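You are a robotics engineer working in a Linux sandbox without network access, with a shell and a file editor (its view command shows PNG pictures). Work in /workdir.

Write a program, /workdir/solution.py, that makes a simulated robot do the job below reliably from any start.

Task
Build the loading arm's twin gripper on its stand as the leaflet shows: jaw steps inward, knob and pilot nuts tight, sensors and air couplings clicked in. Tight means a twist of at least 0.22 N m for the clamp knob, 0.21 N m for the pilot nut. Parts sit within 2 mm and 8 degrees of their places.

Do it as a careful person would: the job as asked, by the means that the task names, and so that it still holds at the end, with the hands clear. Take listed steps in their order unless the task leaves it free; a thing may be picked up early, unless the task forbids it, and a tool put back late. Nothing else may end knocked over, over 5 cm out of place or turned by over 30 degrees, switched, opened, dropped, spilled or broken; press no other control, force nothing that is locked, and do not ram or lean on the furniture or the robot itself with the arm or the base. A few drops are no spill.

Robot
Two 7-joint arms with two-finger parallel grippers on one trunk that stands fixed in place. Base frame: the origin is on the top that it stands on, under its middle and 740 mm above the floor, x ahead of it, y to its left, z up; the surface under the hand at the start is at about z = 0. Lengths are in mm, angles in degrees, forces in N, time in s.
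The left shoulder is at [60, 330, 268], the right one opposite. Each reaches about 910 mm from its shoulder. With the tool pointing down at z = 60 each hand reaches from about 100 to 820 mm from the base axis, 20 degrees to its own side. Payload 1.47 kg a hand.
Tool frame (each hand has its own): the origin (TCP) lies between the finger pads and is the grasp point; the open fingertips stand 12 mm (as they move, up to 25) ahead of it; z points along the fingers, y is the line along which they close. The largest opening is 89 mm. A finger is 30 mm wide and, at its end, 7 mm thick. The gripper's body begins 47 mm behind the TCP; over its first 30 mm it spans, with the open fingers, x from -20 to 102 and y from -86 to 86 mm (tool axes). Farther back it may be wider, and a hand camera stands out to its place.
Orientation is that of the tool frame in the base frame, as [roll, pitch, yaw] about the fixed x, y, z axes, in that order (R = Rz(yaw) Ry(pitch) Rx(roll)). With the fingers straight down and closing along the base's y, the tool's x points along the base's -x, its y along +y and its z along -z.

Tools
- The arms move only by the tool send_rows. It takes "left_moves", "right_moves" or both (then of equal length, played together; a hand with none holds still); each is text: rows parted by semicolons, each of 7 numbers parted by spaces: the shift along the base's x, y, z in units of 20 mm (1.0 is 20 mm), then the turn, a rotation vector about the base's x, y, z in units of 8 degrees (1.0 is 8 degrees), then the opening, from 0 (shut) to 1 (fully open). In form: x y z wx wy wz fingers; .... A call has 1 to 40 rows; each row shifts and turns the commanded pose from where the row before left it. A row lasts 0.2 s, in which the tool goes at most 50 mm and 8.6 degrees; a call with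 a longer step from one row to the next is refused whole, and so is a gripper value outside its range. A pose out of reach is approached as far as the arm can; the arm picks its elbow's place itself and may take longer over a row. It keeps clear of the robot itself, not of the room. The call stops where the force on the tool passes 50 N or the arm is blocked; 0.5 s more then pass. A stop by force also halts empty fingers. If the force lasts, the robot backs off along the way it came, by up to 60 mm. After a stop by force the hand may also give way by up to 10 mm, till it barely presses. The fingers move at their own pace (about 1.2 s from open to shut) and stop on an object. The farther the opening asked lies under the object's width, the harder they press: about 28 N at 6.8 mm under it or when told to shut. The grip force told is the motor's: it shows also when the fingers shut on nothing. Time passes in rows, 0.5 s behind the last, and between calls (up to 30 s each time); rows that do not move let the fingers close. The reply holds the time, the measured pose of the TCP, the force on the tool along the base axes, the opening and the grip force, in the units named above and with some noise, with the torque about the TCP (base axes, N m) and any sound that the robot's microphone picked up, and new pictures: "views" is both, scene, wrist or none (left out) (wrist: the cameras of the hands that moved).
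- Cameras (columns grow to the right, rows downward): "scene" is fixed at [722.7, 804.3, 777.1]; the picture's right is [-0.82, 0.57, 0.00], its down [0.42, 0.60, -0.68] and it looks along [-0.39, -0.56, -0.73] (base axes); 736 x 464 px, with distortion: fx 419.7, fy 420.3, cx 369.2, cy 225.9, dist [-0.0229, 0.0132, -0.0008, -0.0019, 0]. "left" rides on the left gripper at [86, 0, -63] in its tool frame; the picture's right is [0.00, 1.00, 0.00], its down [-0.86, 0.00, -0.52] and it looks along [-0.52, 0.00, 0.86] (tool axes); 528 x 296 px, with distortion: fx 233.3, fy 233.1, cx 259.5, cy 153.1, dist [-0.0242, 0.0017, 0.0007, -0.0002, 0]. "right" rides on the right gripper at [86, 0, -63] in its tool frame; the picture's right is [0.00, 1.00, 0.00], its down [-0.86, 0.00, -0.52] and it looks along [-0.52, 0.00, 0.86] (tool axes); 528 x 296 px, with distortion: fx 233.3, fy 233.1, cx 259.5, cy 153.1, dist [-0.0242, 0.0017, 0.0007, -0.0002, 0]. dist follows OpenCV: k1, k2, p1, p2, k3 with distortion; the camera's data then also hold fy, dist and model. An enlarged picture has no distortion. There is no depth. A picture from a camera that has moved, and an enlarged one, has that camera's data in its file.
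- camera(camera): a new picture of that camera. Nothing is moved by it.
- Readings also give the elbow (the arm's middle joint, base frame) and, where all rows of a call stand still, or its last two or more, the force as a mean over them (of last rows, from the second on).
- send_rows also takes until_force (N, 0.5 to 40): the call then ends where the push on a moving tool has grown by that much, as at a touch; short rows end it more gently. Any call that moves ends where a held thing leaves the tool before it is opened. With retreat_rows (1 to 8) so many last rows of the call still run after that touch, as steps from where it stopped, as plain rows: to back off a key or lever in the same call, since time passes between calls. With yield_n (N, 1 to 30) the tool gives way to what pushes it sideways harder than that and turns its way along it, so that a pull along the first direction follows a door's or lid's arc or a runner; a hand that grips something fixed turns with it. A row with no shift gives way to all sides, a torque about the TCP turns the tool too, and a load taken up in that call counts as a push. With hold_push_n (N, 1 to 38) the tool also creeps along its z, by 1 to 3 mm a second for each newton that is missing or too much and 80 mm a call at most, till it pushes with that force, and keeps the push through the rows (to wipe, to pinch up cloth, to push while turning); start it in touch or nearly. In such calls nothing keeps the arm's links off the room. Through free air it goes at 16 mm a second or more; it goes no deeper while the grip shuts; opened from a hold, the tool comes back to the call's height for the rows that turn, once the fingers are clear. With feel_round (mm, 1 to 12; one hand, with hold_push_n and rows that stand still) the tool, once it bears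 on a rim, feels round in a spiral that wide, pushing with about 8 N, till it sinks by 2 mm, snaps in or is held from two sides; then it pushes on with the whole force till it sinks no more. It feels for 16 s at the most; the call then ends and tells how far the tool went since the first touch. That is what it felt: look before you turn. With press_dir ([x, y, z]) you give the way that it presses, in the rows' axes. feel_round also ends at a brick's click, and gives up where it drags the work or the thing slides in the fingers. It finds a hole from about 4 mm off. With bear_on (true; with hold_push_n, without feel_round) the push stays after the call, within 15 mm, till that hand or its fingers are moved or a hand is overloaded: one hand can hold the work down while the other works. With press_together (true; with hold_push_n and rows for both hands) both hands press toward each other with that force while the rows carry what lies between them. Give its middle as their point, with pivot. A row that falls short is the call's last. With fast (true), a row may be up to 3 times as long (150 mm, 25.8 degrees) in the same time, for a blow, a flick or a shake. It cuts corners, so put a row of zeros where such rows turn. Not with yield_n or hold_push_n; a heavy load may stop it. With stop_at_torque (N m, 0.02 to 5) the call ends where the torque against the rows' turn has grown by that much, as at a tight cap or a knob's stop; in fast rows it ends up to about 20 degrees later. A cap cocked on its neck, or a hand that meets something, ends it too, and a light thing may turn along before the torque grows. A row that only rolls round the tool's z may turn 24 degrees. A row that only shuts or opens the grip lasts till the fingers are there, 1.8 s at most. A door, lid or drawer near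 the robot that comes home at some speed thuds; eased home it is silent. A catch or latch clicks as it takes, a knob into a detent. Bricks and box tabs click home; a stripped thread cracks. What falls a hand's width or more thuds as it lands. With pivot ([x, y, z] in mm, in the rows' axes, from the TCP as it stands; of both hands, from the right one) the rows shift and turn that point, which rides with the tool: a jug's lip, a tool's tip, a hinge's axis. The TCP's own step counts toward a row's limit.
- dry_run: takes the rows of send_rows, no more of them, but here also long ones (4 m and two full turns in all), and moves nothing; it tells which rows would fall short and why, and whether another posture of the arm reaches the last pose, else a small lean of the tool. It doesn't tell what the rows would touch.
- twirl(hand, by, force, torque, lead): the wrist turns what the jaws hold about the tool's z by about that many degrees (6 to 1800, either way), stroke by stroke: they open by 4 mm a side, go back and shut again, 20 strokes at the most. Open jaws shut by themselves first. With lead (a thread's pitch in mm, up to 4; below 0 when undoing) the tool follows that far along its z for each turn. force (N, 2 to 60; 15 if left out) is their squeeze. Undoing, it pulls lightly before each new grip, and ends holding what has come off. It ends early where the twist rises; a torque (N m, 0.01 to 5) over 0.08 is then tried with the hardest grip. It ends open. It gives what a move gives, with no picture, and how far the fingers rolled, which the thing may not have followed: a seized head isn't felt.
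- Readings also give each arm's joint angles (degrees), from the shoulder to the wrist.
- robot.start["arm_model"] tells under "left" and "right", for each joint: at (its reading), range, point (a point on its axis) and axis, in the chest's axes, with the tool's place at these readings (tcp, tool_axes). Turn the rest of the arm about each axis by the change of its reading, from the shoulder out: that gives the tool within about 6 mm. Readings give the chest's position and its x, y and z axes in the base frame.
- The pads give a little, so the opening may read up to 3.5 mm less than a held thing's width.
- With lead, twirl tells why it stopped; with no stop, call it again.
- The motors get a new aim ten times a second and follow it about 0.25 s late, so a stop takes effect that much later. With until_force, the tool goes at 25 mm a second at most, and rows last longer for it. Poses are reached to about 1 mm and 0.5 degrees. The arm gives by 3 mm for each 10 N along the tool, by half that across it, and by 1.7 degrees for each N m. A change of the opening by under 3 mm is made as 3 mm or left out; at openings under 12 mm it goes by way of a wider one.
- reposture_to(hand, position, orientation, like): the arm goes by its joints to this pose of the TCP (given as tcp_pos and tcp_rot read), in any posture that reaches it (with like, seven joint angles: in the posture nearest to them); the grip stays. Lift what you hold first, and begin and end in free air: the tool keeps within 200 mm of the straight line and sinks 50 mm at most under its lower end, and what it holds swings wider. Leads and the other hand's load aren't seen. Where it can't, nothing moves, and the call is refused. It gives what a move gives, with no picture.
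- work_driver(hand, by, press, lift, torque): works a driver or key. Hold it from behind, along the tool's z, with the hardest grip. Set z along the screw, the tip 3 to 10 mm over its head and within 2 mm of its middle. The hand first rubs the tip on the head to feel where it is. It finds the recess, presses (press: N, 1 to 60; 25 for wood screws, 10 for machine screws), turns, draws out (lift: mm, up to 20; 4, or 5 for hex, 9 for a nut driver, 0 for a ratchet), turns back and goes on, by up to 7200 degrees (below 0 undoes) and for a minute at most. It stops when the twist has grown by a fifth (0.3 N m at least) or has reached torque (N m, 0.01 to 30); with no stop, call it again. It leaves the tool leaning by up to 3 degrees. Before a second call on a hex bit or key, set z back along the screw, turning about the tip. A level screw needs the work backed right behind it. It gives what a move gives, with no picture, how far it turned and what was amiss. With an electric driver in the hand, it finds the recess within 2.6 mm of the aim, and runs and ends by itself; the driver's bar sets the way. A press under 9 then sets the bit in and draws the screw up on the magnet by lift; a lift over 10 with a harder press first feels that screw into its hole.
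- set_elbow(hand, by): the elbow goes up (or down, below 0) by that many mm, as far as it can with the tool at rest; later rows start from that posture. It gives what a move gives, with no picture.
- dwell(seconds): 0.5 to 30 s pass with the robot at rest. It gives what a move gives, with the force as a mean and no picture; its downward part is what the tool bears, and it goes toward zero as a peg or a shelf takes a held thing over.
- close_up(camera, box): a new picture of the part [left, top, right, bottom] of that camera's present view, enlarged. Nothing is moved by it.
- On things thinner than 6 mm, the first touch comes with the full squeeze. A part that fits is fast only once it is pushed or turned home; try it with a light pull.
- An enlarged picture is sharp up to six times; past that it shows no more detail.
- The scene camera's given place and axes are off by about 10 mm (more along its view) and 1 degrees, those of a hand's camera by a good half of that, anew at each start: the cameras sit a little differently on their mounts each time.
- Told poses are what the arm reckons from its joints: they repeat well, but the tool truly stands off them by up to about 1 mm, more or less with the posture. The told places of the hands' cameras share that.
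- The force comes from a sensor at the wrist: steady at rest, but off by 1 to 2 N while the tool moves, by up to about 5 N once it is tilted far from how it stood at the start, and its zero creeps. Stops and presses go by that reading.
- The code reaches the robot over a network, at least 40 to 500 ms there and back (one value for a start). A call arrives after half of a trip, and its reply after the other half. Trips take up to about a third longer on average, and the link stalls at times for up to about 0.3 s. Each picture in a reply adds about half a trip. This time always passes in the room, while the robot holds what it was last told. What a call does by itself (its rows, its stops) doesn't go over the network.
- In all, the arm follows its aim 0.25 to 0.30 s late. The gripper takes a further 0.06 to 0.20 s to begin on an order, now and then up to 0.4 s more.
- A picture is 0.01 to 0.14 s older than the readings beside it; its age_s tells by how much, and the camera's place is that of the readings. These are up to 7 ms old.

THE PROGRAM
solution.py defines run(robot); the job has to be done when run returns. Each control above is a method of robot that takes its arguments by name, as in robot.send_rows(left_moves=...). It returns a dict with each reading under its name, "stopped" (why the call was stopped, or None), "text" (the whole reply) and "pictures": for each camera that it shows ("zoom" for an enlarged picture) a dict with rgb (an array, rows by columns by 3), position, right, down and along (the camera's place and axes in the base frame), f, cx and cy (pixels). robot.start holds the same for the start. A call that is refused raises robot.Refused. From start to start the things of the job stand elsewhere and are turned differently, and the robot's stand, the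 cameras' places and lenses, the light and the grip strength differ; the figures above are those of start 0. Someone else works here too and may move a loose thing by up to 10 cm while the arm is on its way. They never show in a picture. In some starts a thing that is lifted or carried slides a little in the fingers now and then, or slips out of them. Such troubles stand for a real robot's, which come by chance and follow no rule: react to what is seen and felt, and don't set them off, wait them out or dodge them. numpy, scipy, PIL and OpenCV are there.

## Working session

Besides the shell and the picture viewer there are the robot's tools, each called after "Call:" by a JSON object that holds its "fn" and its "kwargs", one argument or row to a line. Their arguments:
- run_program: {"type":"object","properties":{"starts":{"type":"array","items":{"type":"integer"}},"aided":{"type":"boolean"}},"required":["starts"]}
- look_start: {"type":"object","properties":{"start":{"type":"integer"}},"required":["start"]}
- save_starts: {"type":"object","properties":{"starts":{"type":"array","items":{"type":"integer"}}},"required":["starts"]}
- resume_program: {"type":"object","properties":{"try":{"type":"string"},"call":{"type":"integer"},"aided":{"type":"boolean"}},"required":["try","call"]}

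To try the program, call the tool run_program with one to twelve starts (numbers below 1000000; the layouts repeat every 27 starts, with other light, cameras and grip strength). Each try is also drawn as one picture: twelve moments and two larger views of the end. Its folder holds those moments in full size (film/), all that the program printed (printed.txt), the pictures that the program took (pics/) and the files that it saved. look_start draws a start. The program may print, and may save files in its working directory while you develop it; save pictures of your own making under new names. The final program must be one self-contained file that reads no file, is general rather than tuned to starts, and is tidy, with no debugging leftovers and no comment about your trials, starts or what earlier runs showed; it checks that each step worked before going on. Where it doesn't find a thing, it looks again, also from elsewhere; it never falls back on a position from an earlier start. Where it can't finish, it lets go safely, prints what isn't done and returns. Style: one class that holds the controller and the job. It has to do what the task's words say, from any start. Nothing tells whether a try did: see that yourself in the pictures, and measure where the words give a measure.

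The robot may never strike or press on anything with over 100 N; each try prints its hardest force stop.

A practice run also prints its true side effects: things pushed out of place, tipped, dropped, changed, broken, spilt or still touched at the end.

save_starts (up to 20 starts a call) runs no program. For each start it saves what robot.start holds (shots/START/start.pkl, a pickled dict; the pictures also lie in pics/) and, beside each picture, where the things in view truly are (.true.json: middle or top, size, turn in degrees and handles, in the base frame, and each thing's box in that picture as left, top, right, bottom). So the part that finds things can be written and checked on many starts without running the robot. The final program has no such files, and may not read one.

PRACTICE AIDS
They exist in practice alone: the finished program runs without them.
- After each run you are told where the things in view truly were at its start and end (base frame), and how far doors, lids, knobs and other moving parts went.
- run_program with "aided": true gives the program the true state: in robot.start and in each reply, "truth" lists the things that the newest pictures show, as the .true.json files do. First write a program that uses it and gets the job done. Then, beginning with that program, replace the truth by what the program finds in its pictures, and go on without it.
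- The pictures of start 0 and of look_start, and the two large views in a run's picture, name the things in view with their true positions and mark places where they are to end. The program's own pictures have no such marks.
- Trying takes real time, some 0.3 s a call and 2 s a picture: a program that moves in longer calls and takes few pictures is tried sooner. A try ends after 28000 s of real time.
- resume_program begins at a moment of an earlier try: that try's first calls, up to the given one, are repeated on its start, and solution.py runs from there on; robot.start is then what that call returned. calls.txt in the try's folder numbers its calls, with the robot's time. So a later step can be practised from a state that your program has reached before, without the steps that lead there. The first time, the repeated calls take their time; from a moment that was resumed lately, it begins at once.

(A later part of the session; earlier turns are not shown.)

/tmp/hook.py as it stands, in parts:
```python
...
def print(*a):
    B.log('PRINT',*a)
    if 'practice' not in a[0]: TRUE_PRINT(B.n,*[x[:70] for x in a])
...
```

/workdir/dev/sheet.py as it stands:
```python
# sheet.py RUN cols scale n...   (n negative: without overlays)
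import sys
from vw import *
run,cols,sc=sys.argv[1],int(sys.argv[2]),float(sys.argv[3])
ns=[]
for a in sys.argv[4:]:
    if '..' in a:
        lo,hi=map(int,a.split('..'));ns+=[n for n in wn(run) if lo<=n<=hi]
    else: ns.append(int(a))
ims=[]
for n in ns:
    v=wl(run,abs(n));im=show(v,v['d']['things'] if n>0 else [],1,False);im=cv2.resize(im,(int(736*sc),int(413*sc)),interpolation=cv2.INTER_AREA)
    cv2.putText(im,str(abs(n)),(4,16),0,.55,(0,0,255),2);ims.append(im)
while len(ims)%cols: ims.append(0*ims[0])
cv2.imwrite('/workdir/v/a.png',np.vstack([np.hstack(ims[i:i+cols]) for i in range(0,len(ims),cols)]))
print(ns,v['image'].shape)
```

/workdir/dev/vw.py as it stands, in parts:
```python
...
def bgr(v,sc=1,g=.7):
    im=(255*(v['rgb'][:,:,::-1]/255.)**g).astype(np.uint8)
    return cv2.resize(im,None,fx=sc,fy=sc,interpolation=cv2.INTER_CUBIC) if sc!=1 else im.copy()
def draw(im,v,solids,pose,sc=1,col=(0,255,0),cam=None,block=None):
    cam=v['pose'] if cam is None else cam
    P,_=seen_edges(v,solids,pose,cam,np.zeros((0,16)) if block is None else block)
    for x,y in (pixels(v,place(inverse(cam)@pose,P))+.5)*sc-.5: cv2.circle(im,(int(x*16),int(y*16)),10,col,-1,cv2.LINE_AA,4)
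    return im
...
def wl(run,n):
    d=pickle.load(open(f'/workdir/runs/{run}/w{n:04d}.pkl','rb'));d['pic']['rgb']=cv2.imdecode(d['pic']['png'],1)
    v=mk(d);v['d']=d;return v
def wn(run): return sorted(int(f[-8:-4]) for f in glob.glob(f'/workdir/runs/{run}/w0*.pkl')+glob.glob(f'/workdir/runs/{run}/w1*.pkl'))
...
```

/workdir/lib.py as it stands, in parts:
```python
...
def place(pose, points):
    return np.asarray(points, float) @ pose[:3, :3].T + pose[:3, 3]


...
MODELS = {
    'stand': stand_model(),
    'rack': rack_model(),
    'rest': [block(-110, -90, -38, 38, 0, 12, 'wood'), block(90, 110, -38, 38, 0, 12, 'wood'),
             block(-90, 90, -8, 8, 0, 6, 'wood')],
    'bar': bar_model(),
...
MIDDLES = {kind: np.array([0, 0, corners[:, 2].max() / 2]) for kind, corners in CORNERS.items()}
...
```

```bash
cd /workdir && cat runs/028_start6002/log.txt | cut -c1-260 | sed -n '28,80p'; echo; sed -n '38,70p' runs/028_start6029/log.txt | cut -c1-200; ./py dev/sheet.py 028_start6002 2 1 80..96 2>&1 | tail -3
```

```text
60 80  . send_ 9  [649.6 519.6 259. ] F [-0.2, -0.2, -0.1] w 88.8 J3 -10 J7 -2 E8 
64 84  . send_ 14  [466.8  12.1 305.6] F [0.0, 0.3, 0.4] w 88.8 J3 15 J7 -5 E14 
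65 87  . send_ 13  [ 91.2 -99.4 343.7] F [0.2, 0.2, 0.2] w 88.8 J3 29 J7 -19 E81 
66 88  . set_e 1 {'by': 250} [ 91.1 -99.9 344.8] F [0.1, 0.3, 0.2] w 88.8 J3 17 J7 -12 E45 ['left OOR: row 1']
70 91  . send_ 14  [317.9  74.6 301.5] F [-0.1, 0.2, 0.7] w 88.8 J3 10 J7 37 E38 
71 95  . send_ 14  [358.9 296.4 260. ] F [-0.1, 0.0, -0.1] w 88.8 J3 6 J7 85 E27 
75 98  . send_ 10  [391.6  37.6 280.7] F [-0.2, -0.5, -0.1] w 88.8 J3 20 J7 61 E22 
76 100  . send_ 9  [ 256.3 -188.2  298.3] F [0.0, 0.0, -0.3] w 88.8 J3 37 J7 51 E34 
77 101  . set_e 1 {'by': 250} [ 256.6 -187.8  298.2] F [-0.2, 0.0, -0.2] w 88.8 J3 37 J7 51 E35 ['left OOR: row 1']
81 105  . send_ 16  [662.  180.8 260.7] F [-0.3, 0.0, 0.4] w 88.8 J3 13 J7 3 E10 
83 105 SEARCH left 399 from 35 cpu 55 {'rack': 1, 'rest': 1, 'bar': 1, 'knob': 1, 'body': 2, 'piston': 2, 'jaw': 6, 'cover': 2, 'nut': 2, 'coupling': 2, 'sensor': 2}
83 105     bar[-69  84  50] y179 t20 e0.73 c0.00 <T 1 t20>; rack[300  96   8] y0 t0 e0.79 c0.00; rest[  0 141   6] y0 t0 e0.63 c0.00; body[-279  -15   18] y-138 t0 e0.65 c0.99 <T 2 t0>; knob[238 -52  16] y135 t0 e0.68 c0.57 <T 1 t0>; sensor[295  46   8] y-45 t
83 105 STEP 0 bar real 393 cpu 67
85 138  . send_ 10  [438.  245.3  98.1] F [0.0, 0.3, 0.3] w 88.8 J3 10 J7 12 E5 
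86 138 INSPECT bar[-69  84  50] y179 t20 e0.73 c0.00 <T 1 t20> -> bar[-69  83  51] y179 t20 e0.73 c0.00 <T 1 t20>
86 138 GRASP left bar direct cost 82 lean 22 open 68 w58 [453.5 228.7  36. ]
87 140  . send_ 5  [438.9 243.   89.9] F [0.0, -0.1, 0.5] w 67.9 J3 10 J7 12 E4 
88 143  . send_ 12 {'until_force': 7} [453.8 228.7  37.2] F [-2.0, 1.4, 4.9] w 68.4 J3 12 J7 5 E8 
89 144  . send_ 1  [453.2 228.3  35.6] F [0.0, 0.2, 0.8] w 58.1 J3 12 J7 5 E8 
90 148  . send_ 9  [435. 247. 104.] F [-0.2, 0.1, -5.0] w 58.1 J3 9 J7 14 E6 
92 154  . send_ 26  [403.2 236.9 135. ] F [0.1, 0.0, -6.2] w 58.1 J3 16 J7 4 E21 
93 159  . send_ 24  [348.7 226.  134.2] F [-0.2, 0.3, -6.1] w 58.1 J3 6 J7 -75 E13 
94 165  . send_ 24  [322.6 223.5 105.4] F [-0.1, -0.2, -6.1] w 58.1 J3 8 J7 -100 E18 
95 165 HELD SLID [inf inf] [-0.3 -0.   7.1] [-0.  32.1 -0. ] 0.16
95 165 STAND [ 0.09 -0.12 -0.01] 0.0
95 165 PRINT Setback: the bar has slid in the fingers.
96 168  . send_ 5  [322.5 223.8 164.9] F [0.0, -0.4, -6.1] w 58.1 J3 7 J7 -104 E24 
96 168 PRINT Not fitted: bar, knob, body, body, piston, piston, jaw, jaw, jaw, jaw, jaw, jaw, cover, cover, nut, nut, coupling, coupling, sensor, sensor.
96 168 CRASH Traceback (most recent call last):
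  File "solution.py", line 2486, in run
    try: B.run()
         ~~~~~^^
  File "solution.py", line 2342, in run
    if not self.insist(self.fit, kind, seat):
           ~~~~~~~~~~~^^^^^^^^^^^^^^^^^^^^^^
  File "solution.py", line 2460, in insist
    r=GripperBuilder.insist(s,step,*a)
  File "solution.py", line 2325, in insist
    self.recover()
    ~~~~~~~~~~~~^^
  File "solution.py", line 2288, in recover
    self.put_down()
    ~~~~~~~~~~~~~^^
  File "solution.py", line 2090, in put_down
    self.travel([pose_of(spot + 130 * UP, (frame(yaw=yaw) @ self.tool())[:3, :3])
    ~~~~~~~~~~~^^^^^^^^^^^^^^^^^^^^^^^^^^^^^^^^^^^^^^^^^^^^^^^^^^^^^^^^^^^^^^^^^^
                 for spot in self.free_spots(self.hand, kind) for yaw in (0, 60, -60, 120, -120, 180)])
                 ^^^^^^^^^^^^^^^^^^^^^^^^^^^^^^^^^^^^^^^^^^^^^^^^^^^^^^^^^^^^^^^^^^^^^^^^^^^^^^^^^^^^^^
  File "solution.py", line 2436, in travel
    if not r: s.log('NOWAY',g[0][:3,3].round())
                            ~^^^
IndexError: list index out of range


79 117     bar[-69  84  50] y179 t20 e0.76 c0.00 <T 1 t20>; rack[300  95   8] y0 t0 e0.79 c0.00; rest[  0 141   6] y0 t0 e0.67 c0.00; body[-279  -15   18] y-137 t0 e0.65 c0.99 <T 2 t0>; knob[238 -53  
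79 117 STEP 0 bar real 386 cpu 63
81 150  . send_ 10  [438.2 247.2  97.6] F [0.4, -0.1, -0.3] w 88.8 J3 6 J7 12 E3 
82 150 INSPECT bar[-69  84  50] y179 t20 e0.76 c0.00 <T 1 t20> -> bar[-69  83  51] y179 t20 e0.75 c0.00 <T 1 t20>
82 150 GRASP left bar direct cost 89 lean 22 open 68 w58 [454.2 230.   37. ]
83 152  . send_ 5  [440.1 244.   91.4] F [0.0, 0.0, -0.1] w 68.1 J3 7 J7 13 E2 
84 155  . send_ 12 {'until_force': 7} [454.7 229.6  37.2] F [0.1, -0.1, -0.1] w 68.1 J3 9 J7 4 E7 
85 157  . send_ 1  [454.2 229.7  36.9] F [-0.2, 0.1, -0.1] w 58.0 J3 9 J7 4 E7 
86 161  . send_ 9  [435.6 247.7 104.9] F [0.2, -0.3, -6.4] w 58.0 J3 6 J7 15 E4 
88 167  . send_ 26  [404.  236.4 135.5] F [0.0, -0.2, -6.3] w 58.0 J3 14 J7 4 E17 
89 173  . send_ 24  [349.2 225.7 136.3] F [0.1, -0.1, -6.2] w 58.0 J3 2 J7 -73 E5 
90 178  . send_ 24  [320.8 222.9 105.5] F [0.6, 0.1, -5.3] w 58.0 J3 4 J7 -98 E11 
91 178 HELD SLID [ 6.02 16.35] [ 0.3 -0.1  6. ] [-0.  16.3 -0. ] 0.42
91 178 STAND [0. 0. 0.] 0.0
91 178 PRINT Setback: the bar has slid in the fingers.
92 182  . send_ 5  [320.7 222.8 165.1] F [0.2, -0.2, -6.5] w 58.0 J3 3 J7 -101 E10 
94 190  . send_ 32  [388.7 234.2 195.4] F [-0.1, 0.0, -6.2] w 58.0 J3 0 J7 -39 E2 
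95 197  . send_ 32  [440.8 251.4 108.1] F [0.2, -0.2, -6.2] w 58.0 J3 -2 J7 8 E1 
96 200  . send_ 12 {'until_force': 9} [457.9 235.9  55.1] F [-0.2, -0.1, -6.4] w 58.0 J3 0 J7 4 E0 
97 204  . send_ 14 {'until_force': 4} [458.  235.8  40.7] F [0.5, 0.4, -4.5] w 58.0 J3 0 J7 2 E0 
98 205  . send_ 1  [458.1 235.9  39.5] F [0.0, -0.1, -0.1] w 68.1 J3 0 J7 1 E0 
99 207  . send_ 6  [457.5 235.6 101.7] F [-0.2, 0.0, -0.5] w 68.1 J3 0 J7 9 E0 
99 207 STEP 0 bar real 492 cpu 70
101 209  . send_ 4  [437.7 245.5  99.2] F [0.0, -0.1, -0.2] w 88.8 J3 2 J7 14 E2 
102 209 INSPECT bar[-69  83  51] y179 t20 e0.00 c0.00 <T 1 t20> -> bar[-69  83  51] y-179 t20 e0.76 c0.00 <T 1 t20>
102 209 GRASP left bar direct cost 73 lean 22 open 68 w58 [453.4 228.9  36.2]
103 211  . send_ 5  [438.6 242.6  89.9] F [0.1, -0.1, -0.1] w 68.1 J3 3 J7 13 E1 
104 214  . send_ 12 {'until_force': 7} [453.4 228.   35.9] F [0.1, -0.2, 0.1] w 67.6 J3 5 J7 5 E3 
105 216  . send_ 1  [452.9 228.3  35.6] F [-0.7, 0.8, 0.0] w 58.0 J3 5 J7 5 E3 
106 219  . send_ 9  [434.8 246.1 103.6] F [0.1, 0.0, -6.4] w 58.0 J3 2 J7 17 E1 
108 226  . send_ 26  [403.6 236.6 134.4] F [0.1, 0.3, -6.6] w 58.0 J3 10 J7 6 E13 
109 232  . send_ 24  [348.9 225.7 135.2] F [0.1, -0.2, -6.4] w 58.0 J3 -1 J7 -72 E2 
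110 237  . send_ 24  [322.4 223.8 105. ] F [0.0, 0.1, -6.4] w 58.0 J3 2 J7 -98 E6 
[82, 83, 86, 95] (296, 528, 3)
```

```bash
cd /workdir && cat src/f_plan.py
```

```text
# ---------------------------------------------------------------- the leaflet's steps and the ways to hold a part

# Each part and its seat in the stand's frame, in the leaflet's order.
STEPS = ([('bar', frame(z=BAR_SEAT)), ('knob', frame(z=BAR_TOP))]
         + [('body', frame(rod, 0, BAR_TOP)) for rod in RODS]
         + [('piston', frame(rod, 0, 52.2)) for rod in RODS]
         + [('jaw', frame(rod, 0, 65.5, yaw=slot) @ frame(25.15)) for rod in RODS for slot in SLOTS]
         + [('cover', frame(rod, 0, 75.8)) for rod in RODS]
         + [('nut', frame(rod, 0, 100)) for rod in RODS]
         + [('coupling', frame(x, -SOCKET_Y, 30)) for x in (-SOCKET_X, SOCKET_X)]
         + [('sensor', frame(x, SOCKET_Y, 30)) for x in (-SOCKET_X, SOCKET_X)])
SCREWS, PLUGS = ('knob', 'nut'), ('coupling', 'sensor')

# How far over its seat a part first meets what guides it, and how far the tool may lean there.
ENTRY = {'bar': 28, 'knob': 16, 'body': 74, 'piston': 62, 'jaw': 10, 'cover': 38, 'nut': 14,
         'coupling': 10, 'sensor': 10}
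SEAT_LEAN = {'bar': 12, 'coupling': 42, 'sensor': 42}
SLIDE_LIMIT = {'bar': 26, 'knob': 1.5, 'nut': 1.5, 'jaw': 1.5}     # the turn in the fingers that a lean can make up for
STANDOFF = 62.0             # the height from which a hand looks at a part before it takes it
HOVER = 22.0                # and over the entry, from which it looks at the seat

# Where the pads can take a part: the point between them, the tool's turn there, the width, and what it costs.
ACROSS, ALONG, UPRIGHT = frame(roll=180), frame(roll=180, yaw=90), frame(roll=90)
HOLDS = {
    'bar': [((0, 0, 12), ACROSS, 58, 0)] + [((x, 0, 6), frame(roll=180 + skew), 58 + bool(skew), 25 + 2 * abs(skew))
                                            for x in (-31, 31) for skew in (0, -10, 10, -17, 17)],
    'knob': [((0, 0, 21), ACROSS, 35, 0), ((0, 0, 16), UPRIGHT, 32, 40)],
    'body': [((0, 7, 27), ALONG, 58, 0)],
    'piston': [((0, 0, 36), ACROSS, 16, 0), ((0, 0, 11), ACROSS, 21, 20), ((0, 0, 22.5), UPRIGHT, 45, 40)],
    'jaw': [((8, 0, 21.5), ACROSS, 12, 0), ((0, 0, 6.5), ALONG, 26, 20), ((10, 0, 14.4), UPRIGHT, 29, 40),
            ((4, 0, 13), ACROSS, 12, 15), ((0, 0, 17.5), ACROSS, 12, 35)]
    + [((10.2, y, 26), ALONG, 5.5, 30) for y in (-2.5, 2.5)]
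    + [((0, 0, 6.5), frame(roll=180, yaw=side * skew), width, 45)
       for skew, width in ((18, 19), (36, 25), (54, 28), (72, 28)) for side in (-1, 1)],
    'cover': [((0, 0, 19), ACROSS, 26, 0), ((0, 0, 2.3), ACROSS, 48, 20)],
    'nut': [((0, 0, 12), ACROSS, 27, 0), ((0, 0, 17), ACROSS, 27, 15), ((0, 0, 6), ACROSS, 27, 15),
            ((0, 0, 11), UPRIGHT, 22, 40)],
    'coupling': [((0, 0, 28), ACROSS, 13, 0), ((0, 0, 12.5), ACROSS, 16, 30), ((0, 0, 19), UPRIGHT, 38, 40)],
    'sensor': [((0, 0, 32), ACROSS, 13, 0), ((0, 0, 12), ACROSS, 16, 30), ((0, 0, 21.8), UPRIGHT, 44, 40)],
}
# Where that point can lie on a pad: across it, back from its tip, and what that costs.
PAD_SPOTS = [(0, 9, 0), (0, 5.5, 6), (0, 4, 12)] + [
    (side * across, depth, cost) for side in (-1, 1) for across, depth, cost in ((9, 6, 10), (11, 4, 16), (12, 3, 26))]


def spins(kind):
    """The turns about its own axis that leave a part as it is."""
    count = {'bar': 1, 'jaw': 1, 'body': 3}.get(kind, 24)
    return np.array([frame(yaw=360 * i / count) for i in range(count)])


@functools.lru_cache(maxsize=None)
def grips(kind):
    """The ways to hold a kind of part: the tool's pose in the part's frame, the width and a cost."""
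    found, boxes = [], bounds(MODELS[kind], frame())
    is_round = len(spins(kind)) > 3
    for point, closing, width, hold_cost in HOLDS[kind]:
        angles = (0, 5) if is_round and closing is UPRIGHT else range(0, 360, 10)
        flips = (0,) if is_round and closing is ACROSS else (0, 180)
        tip, bulk = fingertip(width), hand_balls(width)[hand_balls(width)[:, 3] > 1]
        pads = [(x, side * (width / 2 + 1), tip - z) for x in range(-15, 16, 3) for z in range(0, 38, 3)
                for side in (-1, 1)]
        for flip, angle, (across, depth, cost) in itertools.product(flips, angles, PAD_SPOTS):
            if kind in SCREWS and closing is ACROSS and across and not angle:
                continue
            pose = frame(*point) @ closing @ frame(pitch=angle, yaw=flip) @ frame(across, 0, depth - tip)
            if ((distances(boxes, place(pose, bulk[:, :3])) - bulk[:, 3]).min() > 0
                    and not within(MODELS[kind], place(pose, pads)).any()):
                found.append(dict(pose=pose, width=width, cost=hold_cost + cost))
    return found


@functools.lru_cache(maxsize=None)
def part_points(kind):
    """Points spread through a part, to keep it clear of other things."""
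    return np.vstack([place(solid['pose'], list(itertools.product(*(
        np.linspace(low, high, int((high - low) / 18) + 2) for low, high in zip(solid['low'], solid['high'])))))
        for solid in MODELS[kind] if solid['colour']])


def stance(hand, tool, width, rise, boxes, slants):
    """The cost of coming down to a pose, the opening to do it with and the pose to start from; or None."""
    found = posture(hand, tool)
    if found is None:
        return None
    options, strain = [], (found[0][6] / 70) ** 2 + (found[0][4] / 40) ** 2
    sideways = unit(np.cross(UP, tool[:3, 1]))
    upward = np.cross(tool[:3, 1], sideways)
    for slack, cost in ((10, 0), (5, 8)):
        balls = np.vstack([hand_balls(width), hand_balls(width + slack)])
        below = min(clearance(hand, tool, balls, boxes), 7)
        for slant in slants if below > 0.7 else ():
            way = rise * (upward / upward[2] + slant * sideways)
            room = min(below, *(clearance(hand, frame(*share * way) @ tool, balls, boxes) for share in (0.25, 0.5, 1)))
            if room > 0.7:
                options.append(dict(tool=tool, over=frame(*way) @ tool, opening=width + slack,
                                    cost=cost + strain + 4 * (7 - room) + 15 * abs(slant)))
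            if room > min(below - 1, 4):
                break
        if options and options[-1]['cost'] < strain + 12:
            break
    return min(options, key=lambda option: option['cost'], default=None)


def stances(hand, kind, pose, boxes, rise, steepest=66, skew=8, bias=lambda tool: 0, slants=(0,), choice=None):
    """How a hand can stand at a part: the least cost for each grip, and a function that ranks a grip's stances."""
    choice = choice or grips(kind)
    widths = np.array([grip['width'] for grip in choice])
    tools = pose @ spins(kind) @ np.array([grip['pose'] for grip in choice])[:, None]
    lean = np.degrees(np.arccos(np.clip(-tools[..., 2, 2], -1, 1)))
    askew = np.degrees(np.arcsin(np.minimum(np.abs(tools[..., 2, 1]), 1)))
    usable = (lean <= steepest) & (askew < skew)
    for width in set(widths):
        these = usable & (widths == width)[:, None]
        balls = np.vstack([hand_balls(width), hand_balls(width + 5)])
        heights = tools[these][:, 2, :3] @ balls[:, :3].T + tools[these][:, 2, 3:]
        usable[these] = (heights - 1.25 * balls[:, 3]).min(1) > 0.9
    least = np.where(usable, lean ** 2 / 100 + askew * (1 if kind == 'bar' else 2), np.inf)

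    @functools.lru_cache(maxsize=None)
    def ranked(number):
        options = []
        for tool, cost in zip(tools[number], least[number]):
            found = cost < np.inf and stance(hand, tool, choice[number]['width'], rise, boxes, slants)
            if found:
                options.append(dict(found, cost=cost + found['cost'] + bias(tool)))
        return sorted(options, key=lambda option: option['cost'])

    return least.min(1), ranked


def cheapest(kind, start, end):
    """The best grip for taking a part from one set of stances to another, with its stances; or None."""
    costs = np.array([grip['cost'] for grip in grips(kind)])
    floor, found = costs + start[0] + end[0], []
    for number in np.argsort(floor):
        if len(found) == 5 or floor[number] >= min([np.inf] + [plan['cost'] for plan in found]):
            break
        if start[1](number) and end[1](number):
            take, puts = start[1](number)[0], end[1](number)
            found.append(dict(grip=number, take=take, puts=puts, cost=costs[number] + take['cost'] + puts[0]['cost']))
    return min(found, key=lambda plan: plan['cost'], default=None)


def moves(hand, kind, takes, way, spots, boxes):
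    """Plans for taking a part and laying it down in a certain way at one of some spots."""
    for spot, yaw in itertools.product(spots, range(0, period(kind, *way), 30)):
        goal = rested(kind, frame(0, 0, 0, *way, yaw)[:3, :3], spot)
        puts = stances(hand, kind, goal, boxes, STANDOFF)
        if np.isinf(takes[0] + puts[0]).all():
            return
        plan = cheapest(kind, takes, puts)
        if plan:
            settles = way in TILTED.get(kind, ())
            yield dict(plan, hand=hand, goal=rested(kind, frame(yaw=yaw)[:3, :3], spot) if settles else goal)


def ways_out(thing, boxes):
    """Level shifts that take a part into the open, the best first."""
    outline, found = place(thing['pose'], CORNERS[thing['kind']]) + 1.5 * UP, []
    for shift in (np.r_[polar(60, angle), 0] for angle in range(0, 360, 20)):
        rooms = [distances(boxes, outline + share * shift).min() for share in np.linspace(0, 1, 9)]
        if min(rooms) > min(rooms[0], 0.5) - 1:
            found.append((distances(boxes, (middle_of(thing) + shift) * [[1, 1, 0], [1, 1, 1]]).min(), shift))
    return [shift for _, shift in sorted(found, key=lambda entry: -entry[0])[:4]]


def presses(thing):
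    """Tool poses in which the shut fingertips bear on a part from above, with their costs."""
    middle, face = middle_of(thing), np.array(list(itertools.product((-12, 0, 12), (-7, 0, 7), [fingertip(5)])))
    tops = {(x // 7, y // 7): np.array([x, y, z + 2])
            for x, y, z in sorted(place(thing['pose'], filling(thing['kind'])), key=lambda point: point[2])}
    for lean, yaw, roll in itertools.product((0, 12, 30, 50, 68), range(0, 360, 20), (0, 90, -90)):
        rotation = (frame(pitch=-lean, yaw=yaw) @ frame(yaw=roll) @ DOWNWARD)[:3, :3]
        spots = face @ rotation.T
        for spot, top in itertools.product(spots[spots[:, 2] < spots[:, 2].min() + 5.5], tops.values()):
            if (lean or not roll) and (lean < 20 or spot[2] < spots[:, 2].min() + 1):
                off_centre = 2 * np.hypot(*(top - middle)[:2]) + np.linalg.norm(spot - spots[4]) / 2
                yield lean ** 2 / 100 + off_centre + middle[2] - top[2], pose_of(top - spot, rotation)


def drags(hand, thing, boxes, bias):
    """Plans for dragging a part into the open under the shut fingertips, the best first."""
    shifts, balls = ways_out(thing, boxes), hand_balls(5)
    near = boxes[distances(boxes, middle_of(thing)[None])[:, 0] < 30]
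    for _, tool in sorted(presses(thing) if shifts else [], key=lambda entry: entry[0] + bias(entry[1])):
        if (distances(near, place(tool, balls[:, :3])) - balls[:, 3]).min(initial=np.inf) > 0.7:
            take = stance(hand, tool, 0, STANDOFF, boxes, (0, 0.6, -0.6))
            for shift in shifts if take else ():
                if all(clearance(hand, frame(*share * shift) @ tool, balls, boxes) > 0.7 for share in (0.15, 0.5, 1)):
                    yield dict(hand=hand, thing=thing, take=take, shift=shift)


def ways_to_lay(kind, below=np.inf):
    """The ways to lay a part down that leave it tipped by less than an angle, the best first."""
    odd = sorted((upset(kind, frame(0, 0, 0, *way)), way) for way in RESTING[kind][1:])
    return RESTING[kind][:1] + TILTED.get(kind, []) + [way for angle, way in odd if angle < below]
```

View /workdir/v/a.png

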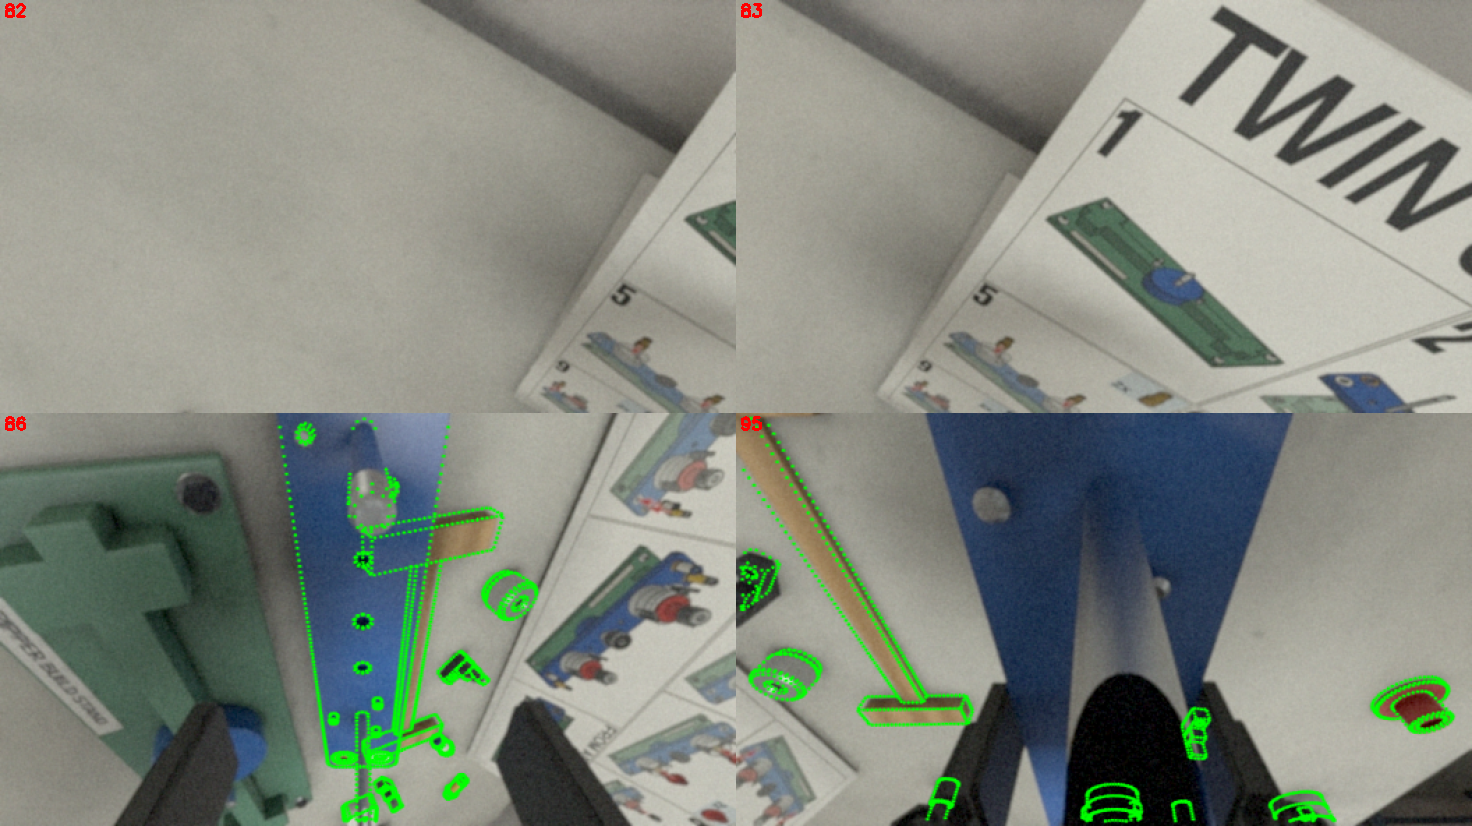

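View /workdir/runs/028_start6002/film.png

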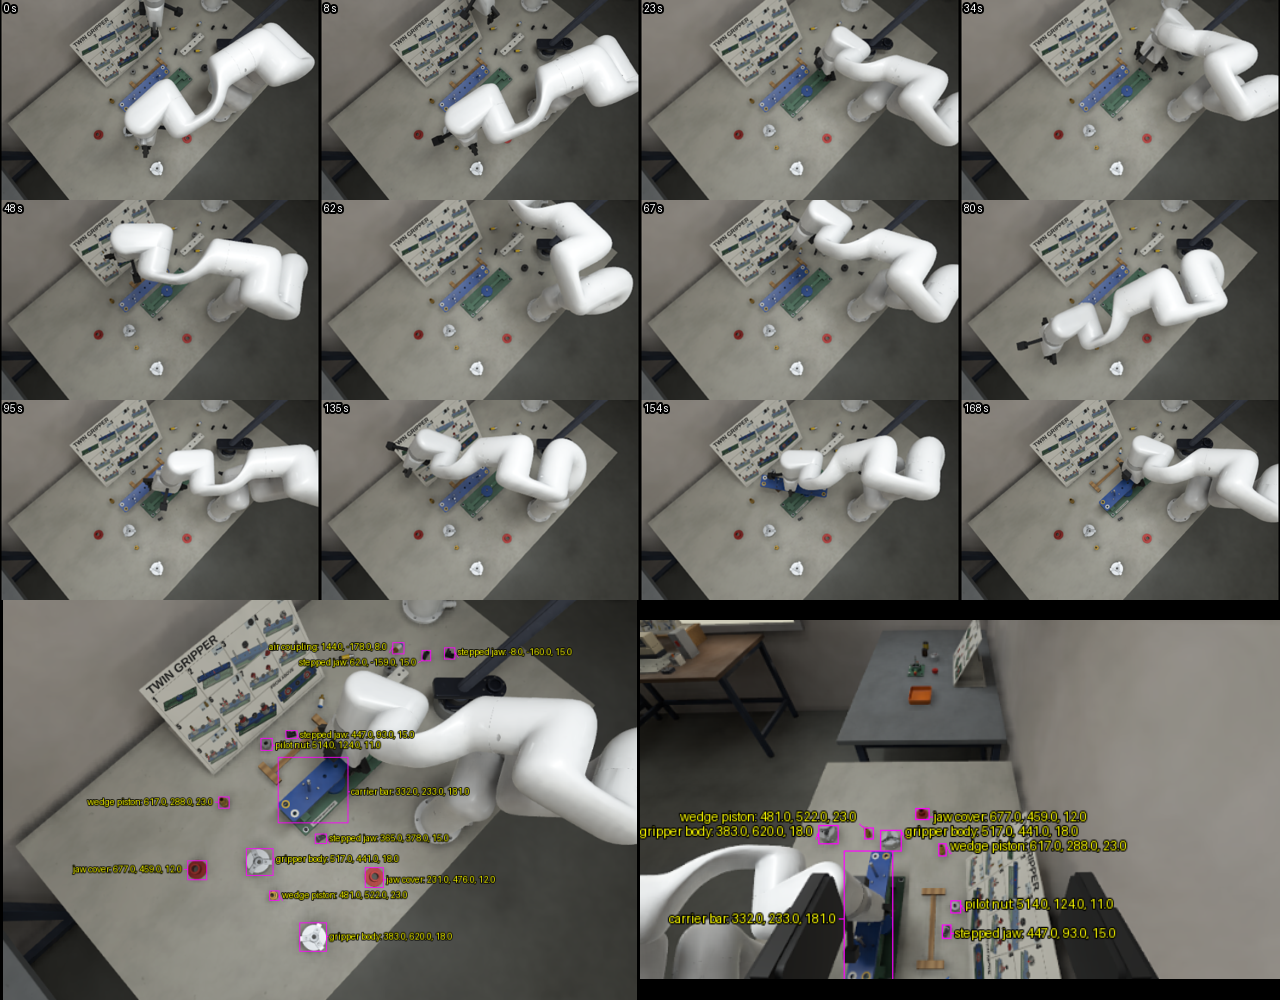

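```bash
cd /workdir && cat dev/vw.py | head -60; cat > /tmp/t1.py <<'E'
from vw import *
import lib
from lib import *
ims=[]
for run,n in(('028_start6002',95),('028_start6029',91),('028_start6029',111)):
    v=wl(run,n)
    print({k:(type(x)) for k,x in v.items()})
    break
E
./py /tmp/t1.py; ./py dev/sheet.py 028_start6029 2 1 91 111 -n; cp v/a.png v/b.png
```

```text
import pickle,glob,cv2,numpy as np
from lib import *
np.set_printoptions(precision=2,suppress=True,linewidth=200)
def load(run,pat='*'):
    return [dict(pickle.load(open(f,'rb')),file=f) for f in sorted(glob.glob(f'/workdir/runs/{run}/v??_{pat}.pkl'))]
def mk(d,lens=None):
    v=view_of(d['pic'],d['tool']@(d.get('mount',CAMERA_MOUNT) if lens is None else CAMERA_MOUNT@lens),bounds(finger_solids(d['opening'])+knuckle_solids(d['opening']),d['tool']));v.update(tool=d['tool'],opening=d['opening']);v['rgb']=d['pic']['rgb'];return v
def bgr(v,sc=1,g=.7):
    im=(255*(v['rgb'][:,:,::-1]/255.)**g).astype(np.uint8)
    return cv2.resize(im,None,fx=sc,fy=sc,interpolation=cv2.INTER_CUBIC) if sc!=1 else im.copy()
def draw(im,v,solids,pose,sc=1,col=(0,255,0),cam=None,block=None):
    cam=v['pose'] if cam is None else cam
    P,_=seen_edges(v,solids,pose,cam,np.zeros((0,16)) if block is None else block)
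    for x,y in (pixels(v,place(inverse(cam)@pose,P))+.5)*sc-.5: cv2.circle(im,(int(x*16),int(y*16)),10,col,-1,cv2.LINE_AA,4)
    return im
import json
KIND={'carrier bar':'bar','gripper body':'body','wedge piston':'piston','jaw cover':'cover','stepped jaw':'jaw','clamp knob':'knob','pilot nut':'nut','jaw sensor':'sensor','air coupling':'coupling'}
def truth(n):
    return [(KIND[t['name']],t) for t in json.load(open(f'/workdir/shots/{n%27}/pics/000_scene.true.json'))['things']]
def wl(run,n):
    d=pickle.load(open(f'/workdir/runs/{run}/w{n:04d}.pkl','rb'));d['pic']['rgb']=cv2.imdecode(d['pic']['png'],1)
    v=mk(d);v['d']=d;return v
def wn(run): return sorted(int(f[-8:-4]) for f in glob.glob(f'/workdir/runs/{run}/w0*.pkl')+glob.glob(f'/workdir/runs/{run}/w1*.pkl'))
def state(run,n): return pickle.load(open(f'/workdir/runs/{run}/state{n}.pk','rb'))
def show(v,things,sc=1,label=True):
    im=bgr(v,sc)
    for t in things:
        p=pixels(v,place(inverse(v['pose']),t['pose'][:3,3]))
        if -50<p[0]<v['image'].shape[1]+50 and -50<p[1]<v['image'].shape[0]+50 and place(inverse(v['pose']),t['pose'][:3,3])[2]>20:
            draw(im,v,MODELS[t['kind']],t['pose'],sc)
            if label: cv2.putText(im,'%s %.2f %.2f'%(t['kind'],t.get('edges',0),t.get('colour',0)),(int(p[0]*sc)-20,int(p[1]*sc)+20),0,.4,(255,0,255),1)
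    return im
{'image': <class 'numpy.ndarray'>, 'grain': <class 'numpy.float32'>, 'f': <class 'float'>, 'centre': <class 'numpy.ndarray'>, 'pose': <class 'numpy.ndarray'>, 'fingers': <class 'numpy.ndarray'>, 'tool': <class 'numpy.ndarray'>, 'opening': <class 'float'>, 'rgb': <class 'numpy.ndarray'>, 'd': <class 'dict'>}Traceback (most recent call last):
  File "/workdir/dev/sheet.py", line 9, in <module>
    else: ns.append(int(a))
                    ~~~^^^
ValueError: invalid literal for int() with base 10: '-n'
```

View /workdir/v/b.png

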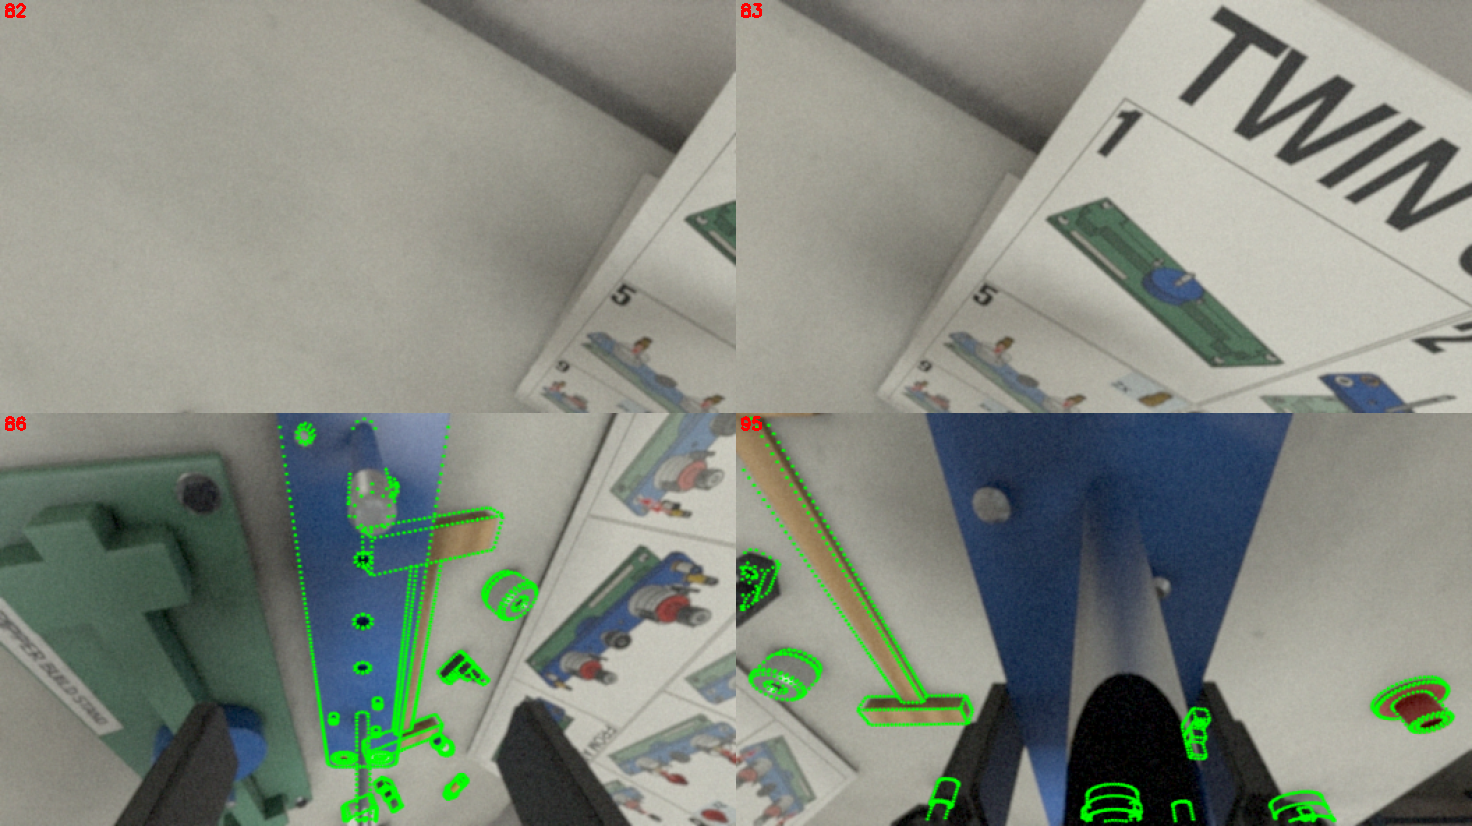

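```bash
cd /workdir && cat > /tmp/t1.py <<'E'
from vw import *
ims=[]
for run,n in(('028_start6002',95),('028_start6029',91),('028_start6029',111),('028_start6025',None)):
    if n is None: n=[k for k in wn(run) if wl(run,k)['d']['held']][0]
    v=wl(run,n);h=v['d']['held']
    im=bgr(v);draw(im,v,MODELS['bar'],v['tool']@h['pose']);ims.append(im)
    print(run,n,h['pose'][:3,3],h['grip']['cost'],[ (t['centre'],t.get('tilt')) for t in v['d']['truth'] if t['name']=='carrier bar'],place(v['tool']@h['pose'],MIDDLES['bar']))
cv2.imwrite('v/a.png',np.vstack([np.hstack(ims[:2]),np.hstack(ims[2:])]))
E
./py /tmp/t1.py; cat src/d_vision.py
```

```text
028_start6002 95 [-8.55 -0.   28.55] 16 [([332.0, 233.0, 121.0], 0)] [332.16 232.89 121.64]
028_start6029 91 [-9.77 -0.   29.82] 26 [([338.0, 240.0, 110.0], 16)] [331.22 233.25 120.83]
028_start6029 111 [-8.25 -0.   28.37] 16 [([331.0, 232.0, 121.0], 0)] [331.65 232.96 121.41]
028_start6025 81 [-30.95  -1.04  20.76] 51 [([362.0, 204.0, 120.0], 0)] [361.6  202.97 121.02]
# ---------------------------------------------------------------- seeing

def pixels(view, points):
    """Where points, given in the camera's frame, show in its picture."""
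    depth = np.maximum(points[..., 2:], 1.0)
    return view['centre'] + view['f'] * points[..., :2] / depth


def camera_pose(picture):
    axes = np.c_[picture['right'], picture['down'], picture['along']]
    return pose_of(picture['position'], Rotation.from_matrix(axes).as_matrix())


def view_of(picture, pose, fingers):
    """A picture made ready for matching, with its camera's pose and the shapes in front of it."""
    raw = picture['rgb'].astype(np.float32)
    image = cv2.GaussianBlur(raw, (0, 0), 0.9)
    return dict(image=image, grain=1.0 + np.median(np.abs(raw - image)), f=picture['f'],
                centre=np.array([picture['cx'], picture['cy']]), pose=pose, fingers=fingers)


def on_plane(view, spots, height):
    """The points at a height over the bench that pixels show."""
    flat = (np.asarray(spots) - view['centre']) / view['f']
    rays = flat @ view['pose'][:3, :2].T + view['pose'][:3, 2]
    return view['pose'][:3, 3] + rays * (height - view['pose'][2, 3]) / np.minimum(rays[..., 2:], -1e-3)


def nearest_edges(view, spots, normals, reach):
    """For each spot the way along its normal to the likeliest edge, and how clear that edge is."""
    steps = np.arange(-reach - 1, reach + 1.01, 0.5)
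    grid = (spots[:, None] + steps[:, None] * normals[:, None]).astype(np.float32)
    profile = cv2.remap(view['image'], grid[..., 0], grid[..., 1], cv2.INTER_LINEAR,
                        borderMode=cv2.BORDER_REPLICATE)
    slope = np.linalg.norm(profile[:, 2:] - profile[:, :-2], axis=2)
    before, peak, after, steps = slope[:, :-2], slope[:, 1:-1], slope[:, 2:], steps[2:-2]
    contrast = (peak / (0.05 * profile[:, 2:-2].mean(2) + view['grain'])) ** 2
    clarity = np.where((peak >= before) & (peak > after), contrast / (contrast + 1), 0)
    best = np.arange(len(spots)), np.argmax(clarity * np.exp(-1.5 * (steps / reach) ** 2), 1)
    bend = np.minimum(before[best] - 2 * peak[best] + after[best], -1e-6)
    return steps[best[1]] + np.clip(0.25 * (before[best] - after[best]) / bend, -0.5, 0.5), clarity[best]


def seen_edges(view, solids, pose, camera, blockers):
    """The edge points of a model that show in a view, with their directions, in the model's frame."""
    to_camera = inverse(camera) @ pose
    size = max(np.max(s['high'] - s['low']) for s in solids)
    spacing = np.clip(4 * np.linalg.norm(to_camera[:3, 3]) / view['f'], max(1.0, size / 120), 3.0)
    points, directions = edge_points(solids, inverse(to_camera)[:3, 3], spacing)
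    local = place(to_camera, points)
    spots = pixels(view, local)
    keep = (local[:, 2] > 20) & (spots > 3).all(1) & (spots < np.array(view['image'].shape[1::-1]) - 4).all(1)
    keep &= np.abs((unit(local) * (directions @ to_camera[:3, :3].T)).sum(1)) < 0.97
    keep[keep] = ~hidden_by(blockers, place(pose, points[keep]), camera[:3, 3])
    return points[keep], directions[keep]


def level_edges(view, solids, pose, blockers):
    """How many mm of a model's edges are found that run across a picture, and so tell its height."""
    points, directions = seen_edges(view, solids, pose, view['pose'], blockers)
    if len(points) < 12:
        return 0.0
    to_camera = inverse(view['pose']) @ pose
    spots, scale = pixels(view, place(to_camera, points)), view['f'] / np.median(place(to_camera, points)[:, 2])
    steps = 10 * (pixels(view, place(to_camera, points + 0.1 * directions)) - spots) / scale
    miss, clarity = nearest_edges(view, spots, unit(steps)[:, ::-1] * [-1, 1], max(2.0, 0.7 * scale))
    found = clarity * np.exp(-(miss / max(1.3, 0.4 * scale)) ** 2)
    return (found - 0.1) @ (steps[:, 0] * unit(steps)[:, 0])


def fit_edges(sights, spread, reaches):
    """Finds the unknowns that lay models' edges on the pictures' edges.

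    A sight is (view, solids, blockers, poses), where poses(unknowns) gives the model's and the
    camera's pose. The unknowns start at zero and are expected within spread; reaches lists, round
    by round, how far from the model an edge is sought. Returns the unknowns and, for each sight,
    the share of its edge points that lie on a clear edge.
    """
    spread = np.asarray(spread, float)
    free, unknowns = np.flatnonzero(spread > 0), np.zeros(len(spread))
    edges, shares = {}, np.zeros(len(sights))
    for round_, reach in enumerate(reaches):
        slopes, misses = [np.diag(3 / spread[free])], [-3 * unknowns[free] / spread[free]]
        for i, (view, solids, blockers, poses) in enumerate(sights):
            pose, camera = poses(unknowns)
            if round_ % 4 == 0:
                edges[i] = seen_edges(view, solids, pose, camera, blockers)
            points, directions = edges[i]
            if len(points) < 12:
                shares[i] = 0
                continue
            local = place(inverse(camera) @ pose, points)
            spots = pixels(view, local)
            tangents = unit(pixels(view, place(inverse(camera) @ pose, points + 0.1 * directions)) - spots)
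            normals = tangents[:, ::-1] * [-1, 1]
            scale = view['f'] / np.median(local[:, 2])
            window = max(2.0, reach * scale)
            miss, clarity = nearest_edges(view, spots, normals, window)
            weight = np.sqrt(clarity / (1 + (miss / (0.35 * window)) ** 2))
            slope = np.empty((len(points), len(free)))
            for column, j in enumerate(free):
                pose, camera = poses(unknowns + 0.01 * (np.arange(len(spread)) == j))
                moved = pixels(view, place(inverse(camera) @ pose, points))
                slope[:, column] = ((moved - spots) * normals).sum(1) / 0.01
            slopes.append(slope * weight[:, None])
            misses.append(miss * weight)
            shares[i] = np.mean(clarity * np.exp(-(miss / max(1.3, 0.4 * scale)) ** 2))
        if len(free):
            unknowns[free] += np.linalg.lstsq(np.vstack(slopes), np.concatenate(misses), rcond=None)[0]
    return unknowns, shares


def fit_pose(views, solids, pose, spread, reaches, blockers=NOTHING):
    """A model's pose fitted to views, each of which may be a little off, and the share of its edges that are found."""
    sights = [(view, solids, np.vstack([view['fingers'], blockers]),
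               lambda change, view=view, i=i: (nudged(pose, change[:6]), view['pose'] @ frame(*change[6 + 2 * i:][:2])))
              for i, view in enumerate(views)]
    change, shares = fit_edges(sights, [*spread] + [0.5 * (len(views) > 1)] * 2 * len(views), reaches)
    return nudged(pose, change), shares.mean()
```

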